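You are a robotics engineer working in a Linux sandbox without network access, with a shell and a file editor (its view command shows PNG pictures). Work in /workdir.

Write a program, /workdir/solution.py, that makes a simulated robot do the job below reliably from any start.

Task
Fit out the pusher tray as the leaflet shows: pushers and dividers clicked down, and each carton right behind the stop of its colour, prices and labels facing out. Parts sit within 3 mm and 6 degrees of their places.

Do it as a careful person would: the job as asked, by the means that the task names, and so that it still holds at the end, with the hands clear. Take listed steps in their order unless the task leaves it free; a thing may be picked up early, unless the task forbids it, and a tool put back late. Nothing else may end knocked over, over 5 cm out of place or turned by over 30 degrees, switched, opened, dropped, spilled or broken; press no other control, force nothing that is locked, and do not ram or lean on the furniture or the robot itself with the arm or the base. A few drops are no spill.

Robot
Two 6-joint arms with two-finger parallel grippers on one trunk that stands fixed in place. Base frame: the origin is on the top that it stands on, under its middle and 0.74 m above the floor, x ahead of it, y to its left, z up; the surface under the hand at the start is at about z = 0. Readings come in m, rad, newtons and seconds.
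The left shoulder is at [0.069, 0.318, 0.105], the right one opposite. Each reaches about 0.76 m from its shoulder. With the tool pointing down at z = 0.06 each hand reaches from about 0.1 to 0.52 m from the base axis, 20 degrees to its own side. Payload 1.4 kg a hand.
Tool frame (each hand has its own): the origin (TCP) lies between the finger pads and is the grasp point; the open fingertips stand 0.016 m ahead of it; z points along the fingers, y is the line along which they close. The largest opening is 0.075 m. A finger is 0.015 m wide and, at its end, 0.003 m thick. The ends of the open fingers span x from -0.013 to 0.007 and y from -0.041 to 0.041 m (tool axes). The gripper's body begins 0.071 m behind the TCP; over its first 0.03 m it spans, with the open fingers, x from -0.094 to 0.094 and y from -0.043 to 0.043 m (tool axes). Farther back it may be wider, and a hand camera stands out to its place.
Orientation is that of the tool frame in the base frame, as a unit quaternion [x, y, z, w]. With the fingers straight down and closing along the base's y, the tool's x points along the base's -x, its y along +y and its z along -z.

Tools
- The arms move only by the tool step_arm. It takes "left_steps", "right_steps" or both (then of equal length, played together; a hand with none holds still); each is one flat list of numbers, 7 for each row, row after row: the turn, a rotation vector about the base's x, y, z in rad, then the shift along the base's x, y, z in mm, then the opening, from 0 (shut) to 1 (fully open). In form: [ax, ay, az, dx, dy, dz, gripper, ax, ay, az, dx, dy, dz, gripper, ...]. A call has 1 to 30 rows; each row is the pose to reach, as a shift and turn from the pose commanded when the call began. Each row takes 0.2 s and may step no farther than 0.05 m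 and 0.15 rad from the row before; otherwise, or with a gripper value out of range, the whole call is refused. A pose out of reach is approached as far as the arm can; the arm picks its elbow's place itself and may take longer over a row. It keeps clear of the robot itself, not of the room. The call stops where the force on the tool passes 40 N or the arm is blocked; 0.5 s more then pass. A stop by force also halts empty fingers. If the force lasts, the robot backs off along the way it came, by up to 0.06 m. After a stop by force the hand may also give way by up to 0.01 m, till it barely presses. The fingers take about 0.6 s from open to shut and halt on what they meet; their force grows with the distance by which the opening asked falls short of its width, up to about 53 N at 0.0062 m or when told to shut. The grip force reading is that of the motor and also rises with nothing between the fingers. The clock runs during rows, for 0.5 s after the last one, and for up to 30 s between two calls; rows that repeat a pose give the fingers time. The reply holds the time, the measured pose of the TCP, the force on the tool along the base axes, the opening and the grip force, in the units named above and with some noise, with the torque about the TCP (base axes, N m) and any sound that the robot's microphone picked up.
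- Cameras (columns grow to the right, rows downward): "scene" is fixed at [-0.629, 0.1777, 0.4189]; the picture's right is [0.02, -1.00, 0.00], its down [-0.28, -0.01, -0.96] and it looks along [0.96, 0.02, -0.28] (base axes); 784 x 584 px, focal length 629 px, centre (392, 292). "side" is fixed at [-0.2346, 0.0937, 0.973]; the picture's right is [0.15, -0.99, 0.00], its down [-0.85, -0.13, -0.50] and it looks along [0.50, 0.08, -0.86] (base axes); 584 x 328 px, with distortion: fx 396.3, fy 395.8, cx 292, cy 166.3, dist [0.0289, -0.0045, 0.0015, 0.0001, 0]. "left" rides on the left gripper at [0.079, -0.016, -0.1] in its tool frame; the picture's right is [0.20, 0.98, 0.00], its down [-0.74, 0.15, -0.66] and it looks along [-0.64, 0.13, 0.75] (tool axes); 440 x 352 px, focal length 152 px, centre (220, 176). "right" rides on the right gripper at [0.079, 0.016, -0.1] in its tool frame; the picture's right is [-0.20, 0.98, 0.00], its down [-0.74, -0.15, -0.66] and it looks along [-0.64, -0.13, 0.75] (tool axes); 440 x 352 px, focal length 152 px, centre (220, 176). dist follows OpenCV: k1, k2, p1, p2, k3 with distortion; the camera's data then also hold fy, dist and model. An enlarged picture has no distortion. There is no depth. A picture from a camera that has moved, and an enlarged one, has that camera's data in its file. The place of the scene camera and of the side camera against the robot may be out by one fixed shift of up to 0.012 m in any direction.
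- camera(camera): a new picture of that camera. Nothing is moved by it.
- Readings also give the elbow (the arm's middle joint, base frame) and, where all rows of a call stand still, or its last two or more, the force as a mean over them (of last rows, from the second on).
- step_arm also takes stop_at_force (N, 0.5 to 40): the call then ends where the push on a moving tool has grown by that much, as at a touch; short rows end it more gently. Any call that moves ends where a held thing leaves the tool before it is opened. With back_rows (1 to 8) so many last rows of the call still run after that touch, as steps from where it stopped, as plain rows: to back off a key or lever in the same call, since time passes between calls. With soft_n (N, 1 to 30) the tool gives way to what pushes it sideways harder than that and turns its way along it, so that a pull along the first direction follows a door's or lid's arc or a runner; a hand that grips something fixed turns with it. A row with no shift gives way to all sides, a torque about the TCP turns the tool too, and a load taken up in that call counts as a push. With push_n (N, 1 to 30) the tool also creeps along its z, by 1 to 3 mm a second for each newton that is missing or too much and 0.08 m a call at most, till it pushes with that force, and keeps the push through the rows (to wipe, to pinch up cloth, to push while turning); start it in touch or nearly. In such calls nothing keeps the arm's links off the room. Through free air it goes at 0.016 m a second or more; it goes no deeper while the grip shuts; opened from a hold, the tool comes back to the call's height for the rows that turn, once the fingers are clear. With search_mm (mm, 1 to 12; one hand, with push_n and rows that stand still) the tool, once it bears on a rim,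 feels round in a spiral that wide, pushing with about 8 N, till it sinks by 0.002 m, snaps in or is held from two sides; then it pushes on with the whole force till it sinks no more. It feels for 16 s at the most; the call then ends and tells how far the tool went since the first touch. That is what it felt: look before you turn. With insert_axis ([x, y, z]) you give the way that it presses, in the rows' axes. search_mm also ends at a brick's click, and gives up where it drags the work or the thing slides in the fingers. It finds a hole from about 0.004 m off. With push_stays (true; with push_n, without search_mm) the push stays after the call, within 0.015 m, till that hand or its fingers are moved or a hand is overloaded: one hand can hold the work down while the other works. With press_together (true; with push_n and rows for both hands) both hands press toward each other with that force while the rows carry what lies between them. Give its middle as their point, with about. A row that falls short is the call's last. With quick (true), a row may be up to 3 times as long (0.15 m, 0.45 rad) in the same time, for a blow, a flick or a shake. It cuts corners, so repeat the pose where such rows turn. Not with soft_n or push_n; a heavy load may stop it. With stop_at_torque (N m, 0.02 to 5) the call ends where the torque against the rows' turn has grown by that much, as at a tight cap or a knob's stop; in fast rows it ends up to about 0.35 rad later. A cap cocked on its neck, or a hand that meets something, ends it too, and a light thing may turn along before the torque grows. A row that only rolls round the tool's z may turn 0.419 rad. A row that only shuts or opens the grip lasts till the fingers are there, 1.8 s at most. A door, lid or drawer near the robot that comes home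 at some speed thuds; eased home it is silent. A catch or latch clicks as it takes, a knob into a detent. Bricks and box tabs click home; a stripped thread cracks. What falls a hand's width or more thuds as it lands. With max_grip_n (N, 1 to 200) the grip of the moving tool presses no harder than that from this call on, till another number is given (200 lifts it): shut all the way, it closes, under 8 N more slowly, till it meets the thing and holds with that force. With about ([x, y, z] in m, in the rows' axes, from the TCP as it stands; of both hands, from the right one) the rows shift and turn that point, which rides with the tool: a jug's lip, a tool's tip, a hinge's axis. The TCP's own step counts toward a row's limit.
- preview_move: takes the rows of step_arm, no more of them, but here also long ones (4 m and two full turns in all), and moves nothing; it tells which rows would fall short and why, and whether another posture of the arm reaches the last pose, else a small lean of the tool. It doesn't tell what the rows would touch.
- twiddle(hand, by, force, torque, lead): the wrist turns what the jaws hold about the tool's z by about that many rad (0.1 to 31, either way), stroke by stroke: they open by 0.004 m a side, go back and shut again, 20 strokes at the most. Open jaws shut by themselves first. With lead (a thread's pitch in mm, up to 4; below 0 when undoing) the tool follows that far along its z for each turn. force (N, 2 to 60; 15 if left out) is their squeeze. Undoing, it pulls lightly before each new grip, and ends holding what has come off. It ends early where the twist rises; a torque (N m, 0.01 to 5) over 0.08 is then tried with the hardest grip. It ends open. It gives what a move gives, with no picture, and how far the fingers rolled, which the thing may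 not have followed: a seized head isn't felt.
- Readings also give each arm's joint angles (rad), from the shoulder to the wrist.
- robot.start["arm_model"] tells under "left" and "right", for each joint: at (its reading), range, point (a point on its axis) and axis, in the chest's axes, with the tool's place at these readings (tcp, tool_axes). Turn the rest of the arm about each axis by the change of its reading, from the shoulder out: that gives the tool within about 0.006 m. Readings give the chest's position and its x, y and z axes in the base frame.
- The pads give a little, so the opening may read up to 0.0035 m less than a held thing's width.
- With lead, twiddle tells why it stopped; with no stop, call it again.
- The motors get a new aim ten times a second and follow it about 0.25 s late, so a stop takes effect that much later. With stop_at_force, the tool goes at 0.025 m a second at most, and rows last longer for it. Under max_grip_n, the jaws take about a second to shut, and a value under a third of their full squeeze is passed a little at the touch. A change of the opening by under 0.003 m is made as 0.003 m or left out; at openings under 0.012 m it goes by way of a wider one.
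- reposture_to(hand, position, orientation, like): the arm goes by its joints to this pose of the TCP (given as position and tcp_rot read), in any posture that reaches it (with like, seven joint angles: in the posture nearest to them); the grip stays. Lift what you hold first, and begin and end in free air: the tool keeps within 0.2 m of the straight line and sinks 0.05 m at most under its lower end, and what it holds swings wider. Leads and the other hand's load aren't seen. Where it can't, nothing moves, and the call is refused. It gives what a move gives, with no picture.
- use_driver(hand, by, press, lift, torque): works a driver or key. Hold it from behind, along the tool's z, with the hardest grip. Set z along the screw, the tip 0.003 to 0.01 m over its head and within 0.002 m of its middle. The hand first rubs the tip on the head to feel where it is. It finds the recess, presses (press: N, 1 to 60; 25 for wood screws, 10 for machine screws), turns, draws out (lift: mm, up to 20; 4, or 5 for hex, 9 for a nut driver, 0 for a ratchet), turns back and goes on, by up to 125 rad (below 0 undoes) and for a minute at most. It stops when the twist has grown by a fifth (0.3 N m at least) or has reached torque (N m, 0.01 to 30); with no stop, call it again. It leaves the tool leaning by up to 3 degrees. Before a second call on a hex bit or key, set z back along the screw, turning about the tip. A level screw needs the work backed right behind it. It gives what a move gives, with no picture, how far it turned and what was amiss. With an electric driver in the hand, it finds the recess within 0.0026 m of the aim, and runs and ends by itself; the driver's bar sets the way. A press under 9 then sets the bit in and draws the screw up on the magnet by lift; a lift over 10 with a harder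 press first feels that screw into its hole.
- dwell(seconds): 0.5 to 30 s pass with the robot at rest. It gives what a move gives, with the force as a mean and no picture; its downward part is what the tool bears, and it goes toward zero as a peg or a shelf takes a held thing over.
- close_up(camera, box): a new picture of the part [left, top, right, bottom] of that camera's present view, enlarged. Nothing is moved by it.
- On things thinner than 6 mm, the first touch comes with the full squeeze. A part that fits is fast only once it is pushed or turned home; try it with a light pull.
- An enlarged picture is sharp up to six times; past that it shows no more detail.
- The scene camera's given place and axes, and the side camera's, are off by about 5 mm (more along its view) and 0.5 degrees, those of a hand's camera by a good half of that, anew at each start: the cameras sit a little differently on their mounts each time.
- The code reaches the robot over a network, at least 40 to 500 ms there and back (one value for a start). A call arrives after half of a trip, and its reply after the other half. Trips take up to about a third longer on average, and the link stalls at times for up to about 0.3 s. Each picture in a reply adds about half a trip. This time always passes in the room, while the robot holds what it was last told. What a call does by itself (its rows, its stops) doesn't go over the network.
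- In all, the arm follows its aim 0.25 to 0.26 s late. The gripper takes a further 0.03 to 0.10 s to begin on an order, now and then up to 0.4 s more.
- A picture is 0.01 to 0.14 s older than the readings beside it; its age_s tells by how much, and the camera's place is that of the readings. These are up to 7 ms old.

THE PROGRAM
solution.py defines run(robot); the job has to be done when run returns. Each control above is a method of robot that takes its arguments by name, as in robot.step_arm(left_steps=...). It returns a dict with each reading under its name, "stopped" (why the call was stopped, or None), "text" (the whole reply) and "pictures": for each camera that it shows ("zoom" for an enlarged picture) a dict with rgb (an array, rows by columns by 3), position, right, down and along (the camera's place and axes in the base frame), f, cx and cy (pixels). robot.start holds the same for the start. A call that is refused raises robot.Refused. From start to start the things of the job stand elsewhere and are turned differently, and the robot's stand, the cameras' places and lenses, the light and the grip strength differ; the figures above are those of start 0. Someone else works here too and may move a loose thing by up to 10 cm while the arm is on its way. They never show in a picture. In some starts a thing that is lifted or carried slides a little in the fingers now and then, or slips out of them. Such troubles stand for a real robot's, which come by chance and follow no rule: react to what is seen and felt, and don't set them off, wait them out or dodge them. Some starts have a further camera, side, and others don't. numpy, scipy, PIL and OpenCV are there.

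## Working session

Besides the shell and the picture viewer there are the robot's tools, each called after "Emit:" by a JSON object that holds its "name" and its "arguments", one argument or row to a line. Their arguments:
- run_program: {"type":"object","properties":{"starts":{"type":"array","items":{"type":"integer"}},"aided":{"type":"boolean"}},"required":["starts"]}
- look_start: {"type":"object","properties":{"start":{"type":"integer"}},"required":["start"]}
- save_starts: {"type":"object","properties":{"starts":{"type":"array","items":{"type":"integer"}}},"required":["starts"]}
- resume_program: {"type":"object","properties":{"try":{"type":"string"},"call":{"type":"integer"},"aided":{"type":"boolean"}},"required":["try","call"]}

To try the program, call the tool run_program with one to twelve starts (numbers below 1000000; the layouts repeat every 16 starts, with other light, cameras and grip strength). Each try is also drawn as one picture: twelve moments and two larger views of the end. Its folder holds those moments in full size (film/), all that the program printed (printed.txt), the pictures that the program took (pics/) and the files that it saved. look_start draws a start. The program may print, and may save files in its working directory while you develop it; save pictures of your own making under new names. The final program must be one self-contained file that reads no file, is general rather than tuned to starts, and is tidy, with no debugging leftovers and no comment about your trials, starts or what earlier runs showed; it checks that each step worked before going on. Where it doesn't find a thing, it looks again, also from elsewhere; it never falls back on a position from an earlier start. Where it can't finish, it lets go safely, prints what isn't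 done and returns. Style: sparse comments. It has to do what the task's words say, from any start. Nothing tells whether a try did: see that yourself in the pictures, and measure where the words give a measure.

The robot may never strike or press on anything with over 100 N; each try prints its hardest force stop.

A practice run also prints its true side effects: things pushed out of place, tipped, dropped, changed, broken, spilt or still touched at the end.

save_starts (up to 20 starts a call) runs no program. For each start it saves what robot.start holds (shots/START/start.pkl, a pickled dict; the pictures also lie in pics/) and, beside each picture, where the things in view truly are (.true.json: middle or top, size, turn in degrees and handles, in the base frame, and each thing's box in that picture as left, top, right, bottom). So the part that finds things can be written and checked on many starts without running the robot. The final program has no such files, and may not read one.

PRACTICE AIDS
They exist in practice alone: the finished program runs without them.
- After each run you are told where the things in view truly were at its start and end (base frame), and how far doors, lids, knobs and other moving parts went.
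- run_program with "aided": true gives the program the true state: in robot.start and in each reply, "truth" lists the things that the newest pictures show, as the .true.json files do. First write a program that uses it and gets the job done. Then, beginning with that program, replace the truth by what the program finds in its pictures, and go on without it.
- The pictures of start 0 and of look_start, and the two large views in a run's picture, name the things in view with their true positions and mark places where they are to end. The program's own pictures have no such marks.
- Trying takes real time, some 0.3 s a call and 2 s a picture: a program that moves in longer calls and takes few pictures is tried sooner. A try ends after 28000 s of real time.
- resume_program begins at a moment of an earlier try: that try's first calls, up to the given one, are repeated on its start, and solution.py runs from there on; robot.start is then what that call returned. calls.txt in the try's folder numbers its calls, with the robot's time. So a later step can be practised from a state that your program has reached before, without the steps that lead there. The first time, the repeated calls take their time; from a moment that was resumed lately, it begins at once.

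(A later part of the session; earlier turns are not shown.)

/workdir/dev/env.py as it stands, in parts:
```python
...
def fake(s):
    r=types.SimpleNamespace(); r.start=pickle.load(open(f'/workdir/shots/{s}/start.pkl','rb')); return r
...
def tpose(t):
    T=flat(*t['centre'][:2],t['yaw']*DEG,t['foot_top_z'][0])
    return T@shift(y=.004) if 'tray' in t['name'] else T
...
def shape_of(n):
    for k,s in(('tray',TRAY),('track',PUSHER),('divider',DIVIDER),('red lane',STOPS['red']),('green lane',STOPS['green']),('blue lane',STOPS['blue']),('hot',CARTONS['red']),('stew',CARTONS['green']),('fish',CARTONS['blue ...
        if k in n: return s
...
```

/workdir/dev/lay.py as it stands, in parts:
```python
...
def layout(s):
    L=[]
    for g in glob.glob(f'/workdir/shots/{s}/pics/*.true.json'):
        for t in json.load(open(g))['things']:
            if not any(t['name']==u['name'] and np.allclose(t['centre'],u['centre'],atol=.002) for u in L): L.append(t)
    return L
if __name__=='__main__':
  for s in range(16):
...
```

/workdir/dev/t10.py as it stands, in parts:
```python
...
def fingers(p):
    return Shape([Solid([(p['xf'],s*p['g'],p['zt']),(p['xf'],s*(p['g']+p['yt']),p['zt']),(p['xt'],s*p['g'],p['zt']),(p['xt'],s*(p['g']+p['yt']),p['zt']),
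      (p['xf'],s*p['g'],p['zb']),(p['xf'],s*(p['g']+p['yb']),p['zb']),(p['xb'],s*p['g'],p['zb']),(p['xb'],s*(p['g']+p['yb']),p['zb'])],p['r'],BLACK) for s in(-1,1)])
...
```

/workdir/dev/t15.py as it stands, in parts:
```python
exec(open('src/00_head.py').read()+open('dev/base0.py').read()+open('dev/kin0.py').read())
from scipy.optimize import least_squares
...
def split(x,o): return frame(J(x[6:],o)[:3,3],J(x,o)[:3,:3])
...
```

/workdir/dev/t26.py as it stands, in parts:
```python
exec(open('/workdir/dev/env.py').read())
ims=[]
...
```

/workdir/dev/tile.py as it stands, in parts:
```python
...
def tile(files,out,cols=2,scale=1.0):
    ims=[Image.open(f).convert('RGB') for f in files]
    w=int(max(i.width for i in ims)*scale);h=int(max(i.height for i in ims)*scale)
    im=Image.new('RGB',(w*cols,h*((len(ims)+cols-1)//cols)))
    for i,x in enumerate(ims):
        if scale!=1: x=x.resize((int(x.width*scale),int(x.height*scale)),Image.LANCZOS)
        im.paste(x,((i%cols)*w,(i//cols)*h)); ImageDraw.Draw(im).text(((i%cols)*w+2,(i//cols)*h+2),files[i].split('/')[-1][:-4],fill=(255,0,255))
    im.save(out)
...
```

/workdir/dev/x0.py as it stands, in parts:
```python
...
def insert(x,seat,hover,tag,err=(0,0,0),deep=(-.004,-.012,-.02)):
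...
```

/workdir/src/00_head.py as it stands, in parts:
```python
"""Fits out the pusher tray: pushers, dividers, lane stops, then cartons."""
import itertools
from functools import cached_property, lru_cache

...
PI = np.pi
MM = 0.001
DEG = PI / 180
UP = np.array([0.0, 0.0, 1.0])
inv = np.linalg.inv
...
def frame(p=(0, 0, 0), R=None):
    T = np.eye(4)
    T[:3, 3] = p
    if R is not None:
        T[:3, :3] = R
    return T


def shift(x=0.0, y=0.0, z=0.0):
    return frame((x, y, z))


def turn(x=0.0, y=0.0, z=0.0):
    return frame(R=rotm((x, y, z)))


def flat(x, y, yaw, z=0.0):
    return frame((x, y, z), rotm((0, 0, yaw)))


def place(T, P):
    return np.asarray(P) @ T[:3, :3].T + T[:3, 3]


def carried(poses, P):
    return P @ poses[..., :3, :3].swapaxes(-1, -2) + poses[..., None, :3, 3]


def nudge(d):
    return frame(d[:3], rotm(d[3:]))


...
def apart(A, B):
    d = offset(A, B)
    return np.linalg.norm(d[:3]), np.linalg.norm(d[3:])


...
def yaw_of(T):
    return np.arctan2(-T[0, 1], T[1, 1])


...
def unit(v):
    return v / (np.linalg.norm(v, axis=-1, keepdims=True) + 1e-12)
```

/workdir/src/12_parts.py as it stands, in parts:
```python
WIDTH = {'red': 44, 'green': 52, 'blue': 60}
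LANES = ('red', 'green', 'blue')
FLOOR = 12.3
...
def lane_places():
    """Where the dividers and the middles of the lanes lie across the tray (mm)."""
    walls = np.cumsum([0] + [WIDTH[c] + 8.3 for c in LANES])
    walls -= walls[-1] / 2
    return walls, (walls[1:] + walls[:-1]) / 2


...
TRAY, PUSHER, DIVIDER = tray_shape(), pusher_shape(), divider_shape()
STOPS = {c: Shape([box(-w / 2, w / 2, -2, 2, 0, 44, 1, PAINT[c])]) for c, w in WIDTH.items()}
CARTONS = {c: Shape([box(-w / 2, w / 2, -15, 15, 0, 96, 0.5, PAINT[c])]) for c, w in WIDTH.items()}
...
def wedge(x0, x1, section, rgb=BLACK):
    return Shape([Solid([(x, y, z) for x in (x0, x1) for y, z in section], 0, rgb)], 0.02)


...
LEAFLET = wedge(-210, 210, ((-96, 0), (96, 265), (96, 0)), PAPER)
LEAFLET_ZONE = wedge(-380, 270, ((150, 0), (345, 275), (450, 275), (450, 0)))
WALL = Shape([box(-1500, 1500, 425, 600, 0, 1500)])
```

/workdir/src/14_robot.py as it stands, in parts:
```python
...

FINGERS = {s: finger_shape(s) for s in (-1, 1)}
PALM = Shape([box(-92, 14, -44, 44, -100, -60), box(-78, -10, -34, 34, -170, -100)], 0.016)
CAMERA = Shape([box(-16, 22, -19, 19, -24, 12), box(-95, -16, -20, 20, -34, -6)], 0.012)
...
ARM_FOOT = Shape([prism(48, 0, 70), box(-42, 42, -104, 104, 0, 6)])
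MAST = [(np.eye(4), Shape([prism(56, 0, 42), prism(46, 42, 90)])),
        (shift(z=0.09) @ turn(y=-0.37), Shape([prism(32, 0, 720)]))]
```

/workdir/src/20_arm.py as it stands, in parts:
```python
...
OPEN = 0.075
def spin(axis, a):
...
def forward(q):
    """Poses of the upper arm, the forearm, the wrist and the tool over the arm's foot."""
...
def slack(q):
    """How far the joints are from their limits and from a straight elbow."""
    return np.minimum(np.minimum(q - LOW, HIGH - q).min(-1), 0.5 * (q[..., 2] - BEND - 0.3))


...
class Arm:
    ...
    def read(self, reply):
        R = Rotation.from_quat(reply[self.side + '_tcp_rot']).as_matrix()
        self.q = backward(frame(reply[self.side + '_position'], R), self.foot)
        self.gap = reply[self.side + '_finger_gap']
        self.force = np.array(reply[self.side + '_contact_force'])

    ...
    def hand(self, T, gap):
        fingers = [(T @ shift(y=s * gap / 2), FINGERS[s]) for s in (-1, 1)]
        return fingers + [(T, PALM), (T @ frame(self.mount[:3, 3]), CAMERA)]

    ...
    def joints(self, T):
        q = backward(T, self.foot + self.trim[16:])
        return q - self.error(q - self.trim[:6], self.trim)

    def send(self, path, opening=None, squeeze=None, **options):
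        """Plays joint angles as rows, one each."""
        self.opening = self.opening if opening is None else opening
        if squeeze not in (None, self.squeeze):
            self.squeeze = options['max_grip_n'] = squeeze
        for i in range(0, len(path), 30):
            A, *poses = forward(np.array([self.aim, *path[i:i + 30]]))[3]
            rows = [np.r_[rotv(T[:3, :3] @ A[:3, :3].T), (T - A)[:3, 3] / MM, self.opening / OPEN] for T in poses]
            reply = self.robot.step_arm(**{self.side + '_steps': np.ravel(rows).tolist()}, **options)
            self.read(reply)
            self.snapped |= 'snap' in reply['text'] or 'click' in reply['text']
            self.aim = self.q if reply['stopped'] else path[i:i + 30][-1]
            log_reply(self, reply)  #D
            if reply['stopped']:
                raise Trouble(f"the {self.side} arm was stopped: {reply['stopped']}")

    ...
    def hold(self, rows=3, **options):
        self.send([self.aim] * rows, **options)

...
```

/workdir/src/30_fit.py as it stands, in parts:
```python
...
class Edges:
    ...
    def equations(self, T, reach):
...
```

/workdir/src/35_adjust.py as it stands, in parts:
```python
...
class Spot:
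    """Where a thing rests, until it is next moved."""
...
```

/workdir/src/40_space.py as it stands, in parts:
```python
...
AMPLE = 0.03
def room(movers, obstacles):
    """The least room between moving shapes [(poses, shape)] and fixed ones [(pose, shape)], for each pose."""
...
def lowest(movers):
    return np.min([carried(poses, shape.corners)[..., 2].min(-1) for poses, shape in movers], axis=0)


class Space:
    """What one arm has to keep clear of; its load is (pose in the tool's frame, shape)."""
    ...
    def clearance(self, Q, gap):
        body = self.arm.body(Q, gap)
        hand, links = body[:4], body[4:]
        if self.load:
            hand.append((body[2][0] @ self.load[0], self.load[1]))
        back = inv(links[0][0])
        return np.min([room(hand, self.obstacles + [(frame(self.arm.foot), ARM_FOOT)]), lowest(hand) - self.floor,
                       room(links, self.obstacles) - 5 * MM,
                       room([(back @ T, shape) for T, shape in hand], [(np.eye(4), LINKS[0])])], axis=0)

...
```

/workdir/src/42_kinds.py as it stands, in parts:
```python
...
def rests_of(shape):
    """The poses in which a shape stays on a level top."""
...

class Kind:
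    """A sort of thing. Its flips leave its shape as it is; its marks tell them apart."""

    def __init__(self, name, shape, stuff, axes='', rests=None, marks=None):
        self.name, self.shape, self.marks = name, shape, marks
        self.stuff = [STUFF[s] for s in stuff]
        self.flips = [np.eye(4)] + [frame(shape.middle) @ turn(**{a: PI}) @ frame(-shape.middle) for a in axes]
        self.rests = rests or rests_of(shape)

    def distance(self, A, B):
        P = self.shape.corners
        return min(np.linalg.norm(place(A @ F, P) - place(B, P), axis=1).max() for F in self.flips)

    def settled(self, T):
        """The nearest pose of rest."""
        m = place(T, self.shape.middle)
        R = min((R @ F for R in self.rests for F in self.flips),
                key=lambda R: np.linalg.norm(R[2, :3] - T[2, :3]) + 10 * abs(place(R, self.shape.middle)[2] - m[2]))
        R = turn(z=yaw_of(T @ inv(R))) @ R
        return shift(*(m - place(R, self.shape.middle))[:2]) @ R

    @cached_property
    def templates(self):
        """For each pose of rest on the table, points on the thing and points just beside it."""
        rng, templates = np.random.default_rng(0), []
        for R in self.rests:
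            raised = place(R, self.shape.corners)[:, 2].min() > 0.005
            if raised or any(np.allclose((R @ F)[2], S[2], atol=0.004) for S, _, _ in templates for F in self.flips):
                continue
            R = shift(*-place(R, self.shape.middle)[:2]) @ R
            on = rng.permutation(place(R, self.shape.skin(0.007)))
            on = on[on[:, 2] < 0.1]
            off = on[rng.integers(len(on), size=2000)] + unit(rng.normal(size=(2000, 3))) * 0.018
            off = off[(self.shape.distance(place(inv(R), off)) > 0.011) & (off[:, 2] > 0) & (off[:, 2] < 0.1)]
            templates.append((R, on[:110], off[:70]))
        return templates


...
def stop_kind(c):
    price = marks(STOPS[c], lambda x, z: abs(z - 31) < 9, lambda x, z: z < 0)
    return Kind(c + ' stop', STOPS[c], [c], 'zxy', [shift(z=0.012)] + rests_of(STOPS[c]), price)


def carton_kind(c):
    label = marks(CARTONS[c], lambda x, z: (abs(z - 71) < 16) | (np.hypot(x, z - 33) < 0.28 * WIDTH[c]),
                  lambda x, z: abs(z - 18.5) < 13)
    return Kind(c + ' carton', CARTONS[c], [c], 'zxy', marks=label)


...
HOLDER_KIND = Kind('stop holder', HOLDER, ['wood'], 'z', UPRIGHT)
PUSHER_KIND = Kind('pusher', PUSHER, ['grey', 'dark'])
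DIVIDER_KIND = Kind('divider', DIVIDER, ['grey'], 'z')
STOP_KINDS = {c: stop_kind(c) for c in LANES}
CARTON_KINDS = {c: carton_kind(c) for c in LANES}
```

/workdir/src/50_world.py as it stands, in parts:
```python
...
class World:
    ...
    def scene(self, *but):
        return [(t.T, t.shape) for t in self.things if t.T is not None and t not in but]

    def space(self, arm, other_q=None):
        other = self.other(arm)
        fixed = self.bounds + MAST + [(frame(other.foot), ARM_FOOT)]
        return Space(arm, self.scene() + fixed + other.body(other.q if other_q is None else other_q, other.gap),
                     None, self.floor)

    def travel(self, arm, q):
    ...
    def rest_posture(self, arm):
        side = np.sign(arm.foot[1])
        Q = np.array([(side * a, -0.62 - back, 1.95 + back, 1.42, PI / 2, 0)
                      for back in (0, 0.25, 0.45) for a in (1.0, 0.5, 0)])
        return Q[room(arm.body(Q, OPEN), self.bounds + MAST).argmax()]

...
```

```bash
cd /workdir; python3 - <<'E'
import re
def sub(f,a,b,n=1):
    s=open(f).read(); assert s.count(a)>=1,(f,a); open(f,'w').write(s.replace(a,b) if n==0 else s.replace(a,b,n))
sub('src/00_head.py','import itertools\n','import heapq\nimport itertools\n')
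sub('src/00_head.py','''def nudge(d):''','''def shifted(poses, d):
    poses = poses + np.zeros(np.shape(d)[:-1] + (1, 1))
    poses[..., :3, 3] += d
    return poses


def nudge(d):''')
sub('src/12_parts.py',"LEAFLET_ZONE =","LEAFLET_BULK = wedge(-240, 240, ((-112, 0), (90, 280), (130, 280), (130, 0)))\nLEAFLET_ZONE =")
sub('src/14_robot.py',"FINGERS = {","def fingers(T, gap):\n    return [(shifted(T, T[..., :3, 1] * np.expand_dims(s * gap / 2, -1)), FINGERS[s]) for s in (-1, 1)]\n\n\nFINGERS = {")
sub('src/20_arm.py','''        fingers = [(T @ shift(y=s * gap / 2), FINGERS[s]) for s in (-1, 1)]
        return fingers + [''','''        return fingers(T, gap) + [''')
sub('src/20_arm.py','''    def send(self, path''','''    def leaning(self, T, pivot):
        """Joint angles for tool poses, tilted outward about the pivot as far as the wrist needs."""
        for _ in range(4):
            q = self.joints(T)
            tilt = np.zeros(T.shape) + np.eye(4)
            tilt[..., :3, :3] = spin(2, q[..., 0]) @ spin(1, -(q[..., 3] - 1.47).clip(0, 0.15)) @ spin(2, -q[..., 0])
            T = shifted(tilt @ shifted(T, -pivot), pivot)
        return self.joints(T)

    def send(self, path''')
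sub('src/42_kinds.py','''class Kind:
    """A sort of thing. Its flips leave its shape as it is; its marks tell them apart."""

    def __init__(self, name, shape, stuff, axes='', rests=None, marks=None):
        self.name, self.shape, self.marks = name, shape, marks
''','''class Grasp:
    """The tool's pose on a thing, the width between the pads, their squeeze and how unwelcome the grasp is."""

    def __init__(self, G, width, squeeze, cost):
        self.G, self.width, self.squeeze, self.cost = G, width, squeeze, cost
        self.opening, self.parting = min(OPEN, width + 0.024), min(OPEN, width + 0.011)


def pinch(point, axis, width, bite=8, squeeze=200, cost=0.0):
    """Grasps from all round a closing axis, with the fingertips so far beyond the point (mm)."""
    k = 'xyz'.index(axis)
    y, z = np.eye(3)[k], np.eye(3)[k - 1]
    G = frame(np.array(point) * MM, np.c_[np.cross(y, z), y, z])
    return [Grasp(G @ turn(y=a * DEG) @ turn(z=roll) @ shift(z=(bite - 16) * MM), width * MM, squeeze, cost)
            for a in range(0, 360, 15) for roll in (0, PI)]


class Kind:
    """A sort of thing. Its flips leave its shape as it is; its marks tell them apart."""

    def __init__(self, name, shape, stuff, axes='', rests=None, marks=None, pinches=()):
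        self.name, self.shape, self.marks, self.pinches = name, shape, marks, pinches
''')
sub('src/42_kinds.py','''    @cached_property
    def templates(self):''','''    @cached_property
    def grasps(self):
        """The grasps in which only the pads touch the thing."""
        grasps = sum(self.pinches, [])
        G, width = np.array([g.G for g in grasps]), np.array([g.width for g in grasps])
        body = [(G, PALM)] + [(G @ shift(0.079, y, -0.1), CAMERA) for y in (-0.016, 0.016)]
        own = [(np.eye(4), self.shape)]
        fine = (room(fingers(G, width + 6 * MM), own) > 0.5 * MM) & (room(body, own) > 8 * MM)
        return list(itertools.compress(grasps, fine))

    @cached_property
    def templates(self):''')
sub('src/42_kinds.py','''    return Kind(c + ' stop', STOPS[c], [c], 'zxy', [shift(z=0.012)] + rests_of(STOPS[c]), price)''',
'''    side = WIDTH[c] / 2 - 9
    pinches = [pinch((x, 0, z), 'y', 4, cost=abs(x) / 40 + (z < 34) / 2) for x in (-side, 0, side) for z in (34, 22, 10)]
    pinches += [pinch((0, 0, 22), 'x', WIDTH[c], 2, 20, 1), pinch((0, 0, 22), 'z', 44, 2, 20, 1)]
    return Kind(c + ' stop', STOPS[c], [c], 'zxy', [shift(z=0.012)] + rests_of(STOPS[c]), price, pinches)''')
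sub('src/42_kinds.py','''    return Kind(c + ' carton', CARTONS[c], [c], 'zxy', marks=label)''',
'''    pinches = [pinch((x, 0, z), 'y', 30, 8, 9, 0.1 * (x != 0)) for x, z in ((0, 77), (-9, 77), (9, 77), (0, 48), (0, 19))]
    pinches += [pinch((0, 0, z), 'x', WIDTH[c], 8, 9, (WIDTH[c] - 36) / 30) for z in (77, 48, 19)]
    return Kind(c + ' carton', CARTONS[c], [c], 'zxy', marks=label, pinches=pinches)''')
sub('src/42_kinds.py','''['grey', 'dark'])
DIVIDER_KIND = Kind('divider', DIVIDER, ['grey'], 'z')''','''['grey', 'dark'], pinches=[
    pinch((0, 65, 20), 'x', 25), pinch((0, -45, 5), 'x', 28, 3, cost=3), pinch((0, 0, 5), 'x', 28, 3, cost=3),
    pinch((0, -45, 5), 'z', 10, 6, cost=2), pinch((0, 0, 5), 'z', 10, 6, cost=2)])
DIVIDER_KIND = Kind('divider', DIVIDER, ['grey'], 'z', pinches=[
    *(pinch((0, y, 34), 'x', 3, cost=(y / 50) ** 2) for y in (-60, -25, 0, 25, 60)),
    *(pinch((0, y, 26), 'z', 52, 5, 25, 1 + (y / 50) ** 2) for y in (-40, 0, 40))])''')
E
cat > src/55_plan.py <<'E'
# ---------------------------------------------------------------- choosing grasps

class Seat:
    """A place in the tray, with the offsets (mm) by which a part comes in. It is sighted at the first few."""

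    def __init__(self, kind, x, y, z, entry, sightings=1):
        self.kind, self.at = kind, shift(x * MM, y * MM, z * MM)
        self.entry, self.sightings = [shift(*np.array(e) * MM) for e in entry], sightings


def stages():
    walls, lanes = lane_places()
    return [[Seat(PUSHER_KIND, x, 0, FLOOR, [(0, 0, 21)]) for x in lanes],
            [Seat(DIVIDER_KIND, x, 0, FLOOR, [(aside, 0, 82), (aside / 2, 0, 20)], 2)
             for x, aside in zip(walls, (-5, 2, 2, 0))],
            [Seat(STOP_KINDS[c], x, -90.7, FLOOR, [(0, 0, 22)]) for x, c in zip(lanes, LANES)],
            [Seat(CARTON_KINDS[c], x, -73, 22.3, [(0, 42, 54), (0, 42, 8), (0, 8, 4)], 2) for x, c in zip(lanes, LANES)]]


def levelled(T, gap):
    """Tool poses set to close level and raised off the table; and whether that took but little."""
    y = unit(T[..., :3, 1] * (1, 1, 0) + (1e-6, 0, 0))
    x = unit(np.cross(y, T[..., :3, 2]) + (0, 1e-6, 0))
    L = T.copy()
    L[..., :3, :3] = np.stack([x, y, np.cross(x, y)], -1)
    lift = np.maximum(0, -lowest(fingers(L, gap)))
    return shifted(L, lift[..., None] * UP), (np.abs(T[..., 2, 1]) < 0.25) & (lift < 2.5 * MM) & (L[..., 2, 2] < -0.2)


def strain(arm, Q):
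    """What the last of the postures costs, with all of them within the joints' range."""
    margin = slack(Q)
    tool = forward(Q[0])[3][..., 2, :3]
    cost = 2 * (1 - margin[0] / 0.25).clip(0) ** 2 + (1 - margin.min(0) / 0.06).clip(0)
    cost += 0.8 * (1 + tool[..., 2]) + 1.5 * (tool @ arm.mount[:3, 2] + 0.7).clip(0)
    return np.where(margin.min(0) > 0.02, cost, np.inf)


class Planner:
    """Finds the cheapest chain of grasps that takes a thing to a goal, by way of the table or from hand to hand.

    A hold is an arm with a grasp. The goals are seats, or poses on the table."""

    def __init__(self, world, thing, goals, banned=()):
        self.world, self.thing, self.goals, self.banned = world, thing, goals, banned
        self.grasps = thing.kind.grasps + ([thing.grasp] if thing.arm else [])
        self.G, self.opening, self.parting, self.extra = (
            np.array([getattr(g, name) for g in self.grasps]) for name in ('G', 'opening', 'parting', 'cost'))
        self.holds = list(itertools.product(world.arms, self.grasps))
        self.spaces = {arm: world.space(arm, thing, parked=True) for arm in world.arms}
        self.mates, self.checked = {}, {}

    def tightness(self, arm, Q, gap, cost, least, ample):
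        """Adds to the costs for postures that come close to something."""
        i = np.flatnonzero(np.isfinite(cost))
        if len(i):
            clear = self.spaces[arm].clearance(Q[:, i].reshape(-1, 6), np.tile(gap[i], len(Q))).reshape(len(Q), -1).min(0)
            cost[i] += np.where(clear > least, 4 * (1 - clear / ample).clip(0) ** 2, np.inf)
        return cost

    def on_table(self, arm, X):
        T, fine = levelled(X @ self.G, self.opening)
        high = shifted(T, 0.07 * UP)
        Q = np.array([arm.joints(T), arm.joints(shifted(T, 0.03 * UP)), arm.leaning(high, high[..., :3, 3])])
        return Q, np.where(fine, strain(arm, Q) + self.extra, np.inf)

    def in_air(self, arm, X):
        Q = np.array([arm.joints(X @ self.G @ shift(z=-back)) for back in (0, 0.03, 0.07)])
        margin = slack(Q).min(0)
        cost = 2 * (1 - margin / 0.3).clip(0) ** 2 + 0.5 * (1 + (X @ self.G)[..., 2, 2])
        return Q, np.where(margin > 0.08, cost + self.extra, np.inf)

    def table_cost(self, arm, X):
        Q, cost = self.on_table(arm, X)
        return self.tightness(arm, Q, self.opening, cost, 2 * MM, 15 * MM)

    def seat_cost(self, arm, S, seat):
        T, fine = levelled(S @ self.G, self.parting)
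        poses = [S @ E for E in seat.entry + [shift(z=0.05)]]
        Q = np.array([arm.joints(S @ self.G)] + [arm.leaning(X @ self.G, X[:3, 3]) for X in poses])
        cost = np.where(fine, strain(arm, Q) + self.extra, np.inf)
        return self.tightness(arm, Q, self.parting, cost, 0.5 * MM, 8 * MM)

    @cached_property
    def ends(self):
        """The ways to finish as (goal, the thing's pose there), and what each costs with each hold."""
        kind, ends, costs = self.thing.kind, [], []
        for goal in self.goals:
            for F in kind.flips[:2 if kind is DIVIDER_KIND else 1]:
                seat = isinstance(goal, Seat)
                X = self.world.tray.T @ goal.at if seat else goal
                ends.append((goal, X @ F))
                costs.append(np.concatenate([self.seat_cost(arm, X, goal, F) if seat else self.table_cost(arm, X @ F)
                                             for arm in self.world.arms]))
        return ends, np.array(costs)

    @cached_property
    def stations(self):
        """Poses for a change of grasp, whether each is in the air, and what each costs with each hold."""
        world, rng = self.world, np.random.default_rng(len(self.banned))
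        spots = world.free_spots(self.thing, 300) if self.thing.kind not in STOP_KINDS.values() else np.zeros((0, 4, 4))
        P = rng.uniform((0.14, -0.15, 0.17), (0.42, 0.2, 0.34), (3000, 3))
        P = P[np.min([shape.distance(place(inv(T), P)) for T, shape in world.fixtures()], axis=0) > 0.12][:1200]
        air = np.array([frame(p, R) for p, R in zip(P, Rotation.random(len(P), rng).as_matrix())])
        air = air @ frame(-self.thing.shape.middle)
        cost = [np.vstack([self.on_table(arm, spots[:, None])[1] + 1.5, self.in_air(arm, air[:, None])[1] + 3])
                for arm in world.arms]
        return np.concatenate([spots, air]), np.arange(len(cost[0])) >= len(spots), np.hstack(cost)

    def fellows(self, n):
        """The holds that can take the thing from hold n in the air."""
        if n not in self.mates:
            arm, grasp = self.holds[n]
            other, hand = self.world.other(arm), arm.hand(grasp.G, grasp.parting)
            clear = np.min([room(other.hand(self.G @ shift(z=-back), self.opening), hand) for back in (0, 0.03)], axis=0)
            self.mates[n] = np.concatenate([(clear > 6 * MM) & (a is other) for a in self.world.arms])
        return self.mates[n]

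    def posture(self, s, n):
        X, aloft, _ = self.stations
        arm, grasp = self.holds[n]
        return (self.in_air if aloft[s] else self.on_table)(arm, X[s])[0][:, n % len(self.grasps)], grasp.opening

    def works(self, s, n, m):
        """Checks a change from hold n to hold m; what fails is struck from the costs."""
        _, aloft, cost = self.stations
        for k in (n, m):
            if (s, k) not in self.checked and cost[s, k] < np.inf:
                self.checked[s, k] = True
                if self.spaces[self.holds[k][0]].clearance(*self.posture(s, k)).min() < 0.018:
                    cost[s, k] = np.inf
            if cost[s, k] == np.inf:
                return False
        for j, k in ((n, m), (m, n)) if aloft[s] else ():
            (Q, gap), other = self.posture(s, k), self.holds[k][0]
            if Space(self.holds[j][0], other.body(Q[0], gap)).clearance(*self.posture(s, j)).min() < 4 * MM:
                cost[s, m] = np.inf
                return False
        return True

    def search(self, most=np.inf):
        """The plan's cost and its steps as (arm, grasp, pose at which it ends, how), or None."""
        thing, (ends, finish) = self.thing, self.ends
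        if thing.arm:
            begin = np.array([0 if hold == (thing.arm, thing.grasp) else np.inf for hold in self.holds])
        else:
            begin = np.concatenate([self.table_cost(arm, thing.T) for arm in self.world.arms])
            begin[[hold in self.banned for hold in self.holds]] = np.inf
        last = finish.min(0)
        guess = np.minimum(last, last.min() + 3)
        heap = sorted((c + guess[n], c, n, -1, -1) for n, c in enumerate(begin) if c + guess[n] < np.inf)
        reached, checks = {}, 0

        def offer(n, targets):
            _, aloft, cost = self.stations
            s = np.flatnonzero(cost[:, n] < np.inf)
            total = cost[s, n, None] + cost[np.ix_(s, targets)]
            total[np.ix_(aloft[s], ~self.fellows(n)[targets])] = np.inf
            for k in np.flatnonzero(total.min(0, initial=np.inf) < np.inf):
                c = reached[n][0] + total[:, k].min()
                heapq.heappush(heap, (c + guess[targets[k]], c, targets[k], n, s[total[:, k].argmin()]))

        while heap and heap[0][0] < most and checks < 600:
            _, c, m, n, s = heapq.heappop(heap)
            if m == DONE:
                goal, X = ends[finish[:, n].argmin()]
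                steps = [(*self.holds[n], X, goal)]
                while reached[n][1] >= 0:
                    _, n, s = reached[n]
                    steps.insert(0, (*self.holds[n], self.stations[0][s], 'air' if self.stations[1][s] else 'table'))
                return c, steps
            if m == ONWARD:
                offer(n, [k for k in range(len(self.holds)) if k not in reached])
            elif m not in reached:
                checks += n >= 0
                if n >= 0 and not self.works(s, n, m):
                    offer(n, [m])
                    continue
                reached[m] = c, n, s
                heapq.heappush(heap, (c + last[m], c + last[m], DONE, m, -1))
                heapq.heappush(heap, (c + last.min() + 3, c, ONWARD, m, -1))
        return None


DONE, ONWARD = -2, -1


E
python3 - <<'E'
def sub(f,a,b,n=1):
    s=open(f).read(); assert s.count(a)>=1,(f,a); open(f,'w').write(s.replace(a,b) if n==0 else s.replace(a,b,n))
f='/workdir/src/55_plan.py'
sub(f,'''    def seat_cost(self, arm, S, seat):
        T, fine = levelled(S @ self.G, self.parting)
        poses = [S @ E for E in seat.entry + [shift(z=0.05)]]
        Q = np.array([arm.joints(S @ self.G)] + [arm.leaning(X @ self.G, X[:3, 3]) for X in poses])
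        cost = np.where(fine, strain(arm, Q) + self.extra, np.inf)
''','''    def seat_cost(self, arm, S, seat, flip):
        G, poses = flip @ self.G, [S @ E for E in seat.entry + [shift(z=0.04)]]
        Q = np.array([arm.joints(S @ G)] + [arm.leaning(X @ G, X[:3, 3]) for X in poses])
        cost = np.where(levelled(S @ G, self.parting)[1], strain(arm, Q) + self.extra, np.inf)
''')
f='/workdir/src/50_world.py'
sub(f,'''    def space(self, arm, other_q=None):
        other = self.other(arm)
        fixed = self.bounds + MAST + [(frame(other.foot), ARM_FOOT)]
        return Space(arm, self.scene() + fixed + other.body(other.q if other_q is None else other_q, other.gap),
                     None, self.floor)
''','''    def fixtures(self):
        return self.bounds + MAST + [(frame(arm.foot), ARM_FOOT) for arm in self.arms]

    def space(self, arm, but=None, parked=False):
        """What the arm has to keep clear of, with the other arm as it stands or parked."""
        other, load = self.other(arm), arm.load is not but and arm.load
        body = other.body(self.rest_posture(other), OPEN) if parked else other.body(other.q, other.gap)
        return Space(arm, self.scene(but, arm.load, self.leaflet) + self.fixtures() + body,
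                     load and (load.grip, load.shape), self.floor)

    def free_spots(self, thing, count):
        """Upright poses, well clear of all else, on the part of the table that is known to be there."""
        rng = np.random.default_rng(0)
        low, high = self.table.min_bound, self.table.max_bound
        X = np.array([flat(*p) for p in rng.uniform((*low, 0), (*high, 2 * PI), (20 * count, 3))])
        corners = carried(X, thing.shape.corners)[..., :2]
        X = X[(corners @ self.table.equations[:, :2].T + self.table.equations[:, 2]).max((1, 2)) < 0]
        return X[room([(X, thing.shape)], self.scene(thing) + self.fixtures()) >= AMPLE][:count]
''')
sub(f,'''for a in (1.0, 0.5, 0)])
        return Q[room(arm.body(Q, OPEN), self.bounds + MAST).argmax()]''','''for a in (1.0, 0.5, 1.6, 2.2, 0)])
        return Q[room(arm.body(Q, OPEN), self.bounds + MAST).argmax()]''')
sub('/workdir/src/40_space.py','''lowest(hand) - self.floor,''','''lowest(hand[2 * (self.floor == 0):]) - self.floor,''')
E
cat > dev/t30.py <<'E'
exec(open('/workdir/dev/env.py').read())
def log(*a): pass
def truth_world(s):
    w=World(fake(s)); L=layout(s); rng=np.random.default_rng(s)
    w.tray.spot=Spot(tpose(next(t for t in L if 'tray' in t['name'])))
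    for t in L:
        sh=shape_of(t['name'])
        if sh and sh is not TRAY:
            th=next(x for x in w.things if x.shape is sh and x.spot is None); T=tpose(t)
            if t['tilt']:
                R=th.kind.rests[[abs(R[2,0])>.9 for R in th.kind.rests].index(True)]
                R=turn(z=t['yaw']*DEG-yaw_of(R))@R; T=shift(*(np.array(t['centre'])-place(R,sh.middle))[:2])@R
            th.spot=Spot(T)
    w.holder.spot=Spot(w.things[8].T@shift(z=-.012))
    for c,x in (('red',.078),('green',-.078)):
        th=next(t for t in w.things if t.shape is STOPS[c])
        if th.spot is None: th.spot=Spot(w.holder.T@shift(x,0,.012))
    w.leaflet.spot=Spot(w.tray.T@shift(-.047,.325)); w.bounds=[(w.tray.T,WALL),(w.leaflet.T,LEAFLET_BULK)]; w.floor=0
    P=np.vstack([place(T,sh.corners) for T,sh in w.scene(w.leaflet)+[(frame(a.foot),ARM_FOOT) for a in w.arms]]); w.table=ConvexHull(P[:,:2])
    for a in w.arms: a.q=a.aim=w.rest_posture(a)
    return w
def show(steps):
    return ' '.join('%s[%s w%.0f t%.0f]%s'%(a.side[0],','.join('%.0f'%v for v in g.G[:3,3]*1e3),g.width*1e3,np.arccos(-g.G[2,2])/DEG,h if isinstance(h,str) else '') for a,g,X,h in steps)
if __name__=='__main__':
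  for s in map(int,sys.argv[1:]):
    w=truth_world(s); t0=time.time(); print('==',s,[t.name for t in w.things if t.T is None])
    for seats in stages():
        while seats:
            best=None
            for t in w.things:
                g=[x for x in seats if x.kind is t.kind]
                if g and t.seat is None and t.T is not None:
                    p=Planner(w,t,g).search(best[0] if best else np.inf)
                    if p: best=(*p,t)
            if not best: print('  STUCK',[x.kind.name for x in seats]); break
            c,steps,t=best; print('  %.0fs'%(time.time()-t0),t.name[:9],'%.1f'%c,show(steps),end=';')
            t.spot,t.seat=w.tray.spot,inv(w.tray.T)@steps[-1][2]; seats.remove(steps[-1][3])
        print()
E
python3 - <<'E'
exec(open('/workdir/dev/env.py').read())
for k in (PUSHER_KIND,DIVIDER_KIND,STOP_KINDS['red'],CARTON_KINDS['blue']): t=time.time(); print(k.name,len(k.grasps),time.time()-t)
E
timeout 500 python3 dev/t30.py 13 0
```

```text
pusher 136 0.0604398250579834
divider 176 0.042160749435424805
red stop 528 0.03943753242492676
blue carton 304 0.0300137996673584
== 13 []
  STUCK ['pusher', 'pusher', 'pusher']

  STUCK ['divider', 'divider', 'divider', 'divider']

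  STUCK ['red stop', 'green stop', 'blue stop']

  STUCK ['red carton', 'green carton', 'blue carton']

== 0 []
  STUCK ['pusher', 'pusher', 'pusher']

  STUCK ['divider', 'divider', 'divider', 'divider']

  STUCK ['red stop', 'green stop', 'blue stop']

  STUCK ['red carton', 'green carton', 'blue carton']
```

```bash
cd /workdir; cat > dev/sub.py <<'E'
def sub(f,a,b,n=1):
    f='/workdir/src/'+f if not f.startswith('/') else f
    s=open(f).read(); assert s.count(a)>=1,(f,a); open(f,'w').write(s.replace(a,b) if n==0 else s.replace(a,b,n))
E
python3 - <<'E'
exec(open('dev/sub.py').read())
sub('50_world.py','''    def fixtures(self):
        return self.bounds + MAST + [(frame(arm.foot), ARM_FOOT) for arm in self.arms]''','''    def fixtures(self, but=None):
        return self.bounds + MAST + [(frame(arm.foot), ARM_FOOT) for arm in self.arms if arm is not but]''')
sub('50_world.py','self.leaflet) + self.fixtures() + body','self.leaflet) + self.fixtures(arm) + body')
E
timeout 500 python3 dev/t30.py 13 0
```

```text
== 13 []
  0s pusher 0.9 l[0,63,28 w25 t15];  0s pusher 0.9 l[0,65,28 w25 t0];  1s pusher 5.2 r[0,69,27 w25 t30]table l[0,65,28 w25 t0];
  3s divider 1.0 l[0,-27,42 w3 t15];  3s divider 1.0 l[0,-27,42 w3 t15];  3s divider 1.0 l[0,-27,42 w3 t15];  4s divider 1.0 l[0,-27,42 w3 t15];
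  4s green sto 0.6 l[2,0,42 w4 t15];  5s blue stop 0.8 l[2,0,42 w4 t15];  5s red stop 1.4 l[13,0,42 w4 t0];
  5s blue cart 0.1 l[-0,0,85 w30 t0];  6s red carto 0.6 l[-9,0,85 w30 t0];  6s green car 0.9 l[-9,0,85 w30 t0];
== 0 []
  0s pusher 0.9 l[0,63,28 w25 t15];  0s pusher 1.6 r[0,65,28 w25 t0];  1s pusher 5.4 r[0,65,28 w25 t0]table l[0,65,28 w25 t0];
  2s divider 1.0 l[0,-27,42 w3 t15];  3s divider 1.3 l[0,-4,41 w3 t30];  3s divider 1.9 l[0,-29,41 w3 t30];  STUCK ['divider']

  4s blue stop 0.6 l[2,0,42 w4 t15];  4s green sto 0.6 l[2,0,42 w4 t15];  4s red stop 1.4 l[13,0,42 w4 t0];
  5s red carto 0.0 l[-0,0,85 w30 t0];  5s blue cart 0.0 l[-0,0,85 w30 t0];  5s green car 0.5 l[2,0,85 w30 t15];
```

```bash
cd /workdir; python3 - <<'E'
exec(open('dev/sub.py').read())
f='55_plan.py'
sub(f,'''def levelled(T, gap):
    """Tool poses set to close level and raised off the table; and whether that took but little."""
    y = unit(T[..., :3, 1] * (1, 1, 0) + (1e-6, 0, 0))
    x = unit(np.cross(y, T[..., :3, 2]) + (0, 1e-6, 0))
''','''def levelled(T, gap, skew=0.0):
    """Tool poses set to close level (or at a skew) and raised off the table; and whether that took but little."""
    y = unit(T[..., :3, 1] * (1, 1, 0) + (1e-6, 0, 0))
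    x = unit(np.cross(y, T[..., :3, 2]) + (0, 1e-6, 0))
    if skew:
        axis = np.cross(y, UP)
        x, y = (v * np.cos(skew) + np.cross(axis, v) * np.sin(skew)
                + axis * (axis * v).sum(-1, keepdims=True) * (1 - np.cos(skew)) for v in (x, y))
''')
sub(f,'''    def on_table(self, arm, X):
        T, fine = levelled(X @ self.G, self.opening)''','''    def on_table(self, arm, X, skew=0.0):
        T, fine = levelled(X @ self.G, self.opening, skew)''')
sub(f,'''    def table_cost(self, arm, X):
        Q, cost = self.on_table(arm, X)
        return self.tightness(arm, Q, self.opening, cost, 2 * MM, 15 * MM)''','''    def table_cost(self, arm, X, skew=0.0):
        Q, cost = self.on_table(arm, X, skew)
        return self.tightness(arm, Q, self.opening, cost + abs(skew) * 4, 2 * MM, 15 * MM)

    @cached_property
    def picks(self):
        """What it costs to pick the thing up with each hold, and the skew for it. A standing divider gives way."""
        X = self.thing.T
        skews = np.array([0, -12, 12, -24, 24, -36, 36] if self.thing.kind is DIVIDER_KIND and X[2, 2] > 0.9 else [0]) * DEG
        cost = np.array([np.concatenate([self.table_cost(arm, X, skew) for arm in self.world.arms]) for skew in skews])
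        cost[:, [hold in self.banned for hold in self.holds]] = np.inf
        return cost.min(0), skews[cost.argmin(0)]''')
sub(f,'''            begin = np.concatenate([self.table_cost(arm, thing.T) for arm in self.world.arms])
            begin[[hold in self.banned for hold in self.holds]] = np.inf
''','''            begin = self.picks[0]
''')
sub(f,'return c, steps','return c, steps, 0.0 if thing.arm else self.picks[1][n]')
sub('/workdir/dev/t30.py',"c,steps,t=best; print('  %.0fs'%(time.time()-t0),t.name[:9],'%.1f'%c,show(steps),end=';')","c,steps,sk,t=best; print(' ',t.name[0]+t.name.split()[-1][0],'%.1f'%c,'skew%.0f'%(sk/DEG) if sk else '',show(steps) if c>2.5 else steps[0][0].side[0],end=';')")
sub('/workdir/dev/t30.py',"        print()\n","    print(' %.0fs'%(time.time()-t0))\n")
sub('/workdir/dev/t30.py',"print('==',s,[t.name for t in w.things if t.T is None])","print('==',s,[t.name for t in w.things if t.T is None] or '',end='')")
sub('/workdir/dev/t30.py',"print('  STUCK',[x.kind.name for x in seats])","print('  STUCK',[x.kind.name for x in seats],end=';')")
E
(timeout 550 python3 dev/t30.py 0 1 2 3 4 5 6 7 > /tmp/a.txt 2>&1 &  timeout 550 python3 dev/t30.py 8 9 10 11 12 13 14 15 > /tmp/b.txt 2>&1; wait); cat /tmp/a.txt /tmp/b.txt
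```

```text
== 0   pp 0.9  l;  pp 1.6  r;  pp 5.4  r[0,65,28 w25 t0]table l[0,65,28 w25 t0];  dd 1.0  l;  dd 1.3  l;  dd 1.9 skew12 l;  dd 3.8 skew24 l[0,-29,41 w3 t30];  bs 0.6  l;  gs 0.6  l;  rs 1.4  l;  rc 0.0  l;  bc 0.0  l;  gc 0.5  l; 7s
== 1   pp 0.9  l;  pp 0.9  l;  pp 3.9  r[0,67,28 w25 t15]table l[0,65,28 w25 t0];  dd 1.0  l;  dd 1.0  l;  dd 1.1  l;  dd 1.8  l;  bs 0.6  l;  gs 0.6  l;  rs 1.4  l;  bc 0.0  l;  rc 0.1  l;  gc 0.6  l; 7s
== 2   pp 0.9  l;  pp 0.9  l;  pp 3.9  r[0,65,28 w25 t0]table l[0,65,28 w25 t0];  dd 1.8  l;  dd 2.4 skew12 l;  dd 2.7 skew12 l[0,-29,41 w3 t30];  dd 3.7 skew-36 l[0,27,42 w3 t15];  bs 0.6  l;  gs 0.6  l;  rs 1.4  l;  bc 0.1  l;  rc 0.2  l;  gc 4.3  l[7,0,85 w30 t15]table l[2,0,85 w30 t15]; 9s
== 3   pp 0.9  l;  pp 0.9  r;  pp 5.1  l[0,67,28 w25 t15]table l[0,63,28 w25 t15];  dd 1.3  l;  dd 2.8  l[0,-31,40 w3 t45];  dd 3.2 skew24 l[0,-4,41 w3 t30];  dd 10.0  l[11,43,26 w52 t90]air r[0,-2,42 w3 t15];  bs 0.6  l;  gs 0.7  l;  rs 1.4  l;  gc 0.0  l;  bc 0.2  l;  rc 3.0  r[-0,0,85 w30 t0]table l[-0,0,85 w30 t0]; 21s
== 4   pp 1.7  l;  pp 3.9  r[0,65,28 w25 t0]table l[0,63,28 w25 t15];  pp 5.1  r[0,63,28 w25 t15]table l[0,63,28 w25 t15];  dd 2.3  l;  dd 3.0  l[0,-31,40 w3 t45];  dd 3.3 skew24 l[0,-4,41 w3 t30];  dd 4.1 skew24 l[0,-6,40 w3 t45];  bs 0.6  l;  gs 0.6  l;  rs 1.4  l;  bc 0.0  l;  rc 1.0  l;  gc 3.5  l[-0,0,85 w30 t0]table l[2,0,85 w30 t15]; 11s
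== 5   pp 1.1  l;  pp 11.1  r[0,-45,18 w28 t0]table l[0,65,28 w25 t0];  pp 10.3  l[0,-45,18 w28 t0]table l[0,65,28 w25 t0];  dd 1.0  l;  dd 1.3  l;  dd 1.3  l;  dd 1.3  l;  gs 2.9  l[2,0,42 w4 t15];  rs 3.4  l[-13,0,42 w4 t0];  bs 15.0  l[-0,0,42 w4 t0]air r[8,0,10 w4 t90]air l[-2,0,42 w4 t15];  bc 0.1  l;  rc 0.3  l;  gc 3.6  l[-9,0,85 w30 t0]; 78s
== 6   pp 0.9  l;  pp 0.9  l;  pp 4.2  l[0,67,28 w25 t15]table l[0,63,28 w25 t15];  dd 1.1  l;  dd 2.3 skew12 l;  dd 2.3  l;  dd 5.2 skew12 l[0,-6,40 w3 t45];  bs 0.6  l;  rs 1.4  l;  gs 1.6  l;  gc 0.0  l;  bc 0.2  l;  rc 0.1  l; 8s
== 7   pp 1.1  r;  pp 4.3  r[0,63,28 w25 t15]table l[0,65,28 w25 t0];  pp 10.4  l[0,-48,18 w28 t15]table l[0,65,28 w25 t0];  dd 1.0  l;  dd 1.0  l;  dd 1.0  l;  dd 1.0  l;  rs 1.5  l;  bs 3.8  l[-0,0,42 w4 t0];  gs 14.9  l[-0,0,42 w4 t0]air r[-8,0,8 w4 t105]air l[-2,0,42 w4 t15];  gc 0.0  l;  bc 2.6  l[-4,0,55 w30 t30];  rc 3.1  r[-0,0,56 w30 t0]table l[-2,0,85 w30 t15]; 126s
== 8   pp 0.9  l;  pp 0.9  l;  pp 4.2  r[0,69,27 w25 t30]table l[0,65,28 w25 t0];  dd 1.0  l;  dd 1.0  l;  dd 1.1  l;  dd 1.0  l;  gs 0.6  l;  rs 1.4  l;  bs 1.6  l;  bc 0.0  l;  rc 0.2  l;  gc 0.9  l; 8s
== 9   pp 0.9  l;  pp 8.2  r[0,65,28 w25 t0]table l[0,69,27 w25 t30]table l[0,65,28 w25 t0];  pp 8.7  l[0,-45,18 w28 t0];  dd 2.1  l;  dd 2.3 skew12 l;  dd 4.7 skew24 l[0,-31,40 w3 t45];  STUCK ['divider'];  rs 0.0  l;  bs 0.6  l;  gs 0.7  l;  bc 0.0  l;  rc 1.0  l;  gc 3.5  l[-0,0,85 w30 t0]table l[2,0,85 w30 t15]; 12s
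== 10   pp 0.9  l;  pp 1.7  r;  pp 8.6  r[0,0,18 w28 t0];  dd 1.0  l;  dd 1.0  l;  dd 1.6  l;  dd 1.0  l;  gs 0.6  l;  bs 0.7  l;  rs 1.4  l;  gc 0.0  l;  bc 0.8  r;  STUCK ['red carton']; 12s
== 11   pp 0.9  l;  pp 0.9  l;  pp 0.9  l;  dd 1.1  l;  dd 1.1  l;  dd 2.1 skew12 l;  dd 3.2 skew12 l[0,-6,40 w3 t45];  bs 0.6  l;  gs 0.8  l;  rs 1.4  l;  gc 0.0  l;  bc 0.4  l;  rc 1.0  l; 5s
== 12   pp 0.9  l;  pp 4.0  r[0,65,28 w25 t0]table l[0,63,28 w25 t15];  pp 3.9  r[0,65,28 w25 t0]table l[0,63,28 w25 t15];  dd 2.2 skew12 l;  dd 2.7 skew12 l[0,-29,41 w3 t30];  dd 4.0 skew36 l[0,-27,42 w3 t15];  dd 15.7  l[11,-43,26 w52 t90]air r[0,29,41 w3 t30]table l[0,27,42 w3 t15];  bs 0.6  l;  rs 1.4  l;  gs 1.7  l;  gc 0.0  l;  bc 0.0  l;  rc 0.0  l; 16s
== 13   pp 0.9  l;  pp 0.9  l;  pp 5.2  r[0,69,27 w25 t30]table l[0,65,28 w25 t0];  dd 1.0  l;  dd 1.0  l;  dd 1.0  l;  dd 1.0  l;  gs 0.6  l;  bs 0.8  l;  rs 1.4  l;  bc 0.1  l;  rc 0.6  l;  gc 0.9  l; 7s
== 14   pp 1.2  l;  pp 3.9  r[0,65,28 w25 t0]table l[0,63,28 w25 t15];  pp 10.1  l[0,0,18 w28 t0]table l[0,63,28 w25 t15];  dd 2.4  l;  dd 2.7 skew12 l[0,-4,41 w3 t30];  dd 2.8  l[0,-31,40 w3 t45];  dd 7.1 skew24 l[0,-66,40 w3 t45];  bs 0.6  l;  gs 0.9  l;  rs 1.4  l;  gc 0.1  l;  bc 0.4  l;  rc 3.7  l[-13,0,84 w30 t30]table l[-0,0,56 w30 t0]; 16s
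== 15   pp 3.9  r[0,65,28 w25 t0]table l[0,65,28 w25 t0];  pp 10.3  r[0,-48,18 w28 t15]table l[0,65,28 w25 t0];  pp 9.9  l[0,-45,18 w28 t0]table l[0,65,28 w25 t0];  dd 1.0  l;  dd 1.0  l;  dd 2.1  l;  dd 3.9  l[0,-25,42 w3 t0];  rs 1.4  l;  STUCK ['green stop', 'blue stop'];  bc 0.1  l;  rc 1.2  l;  STUCK ['green carton']; 17s
```

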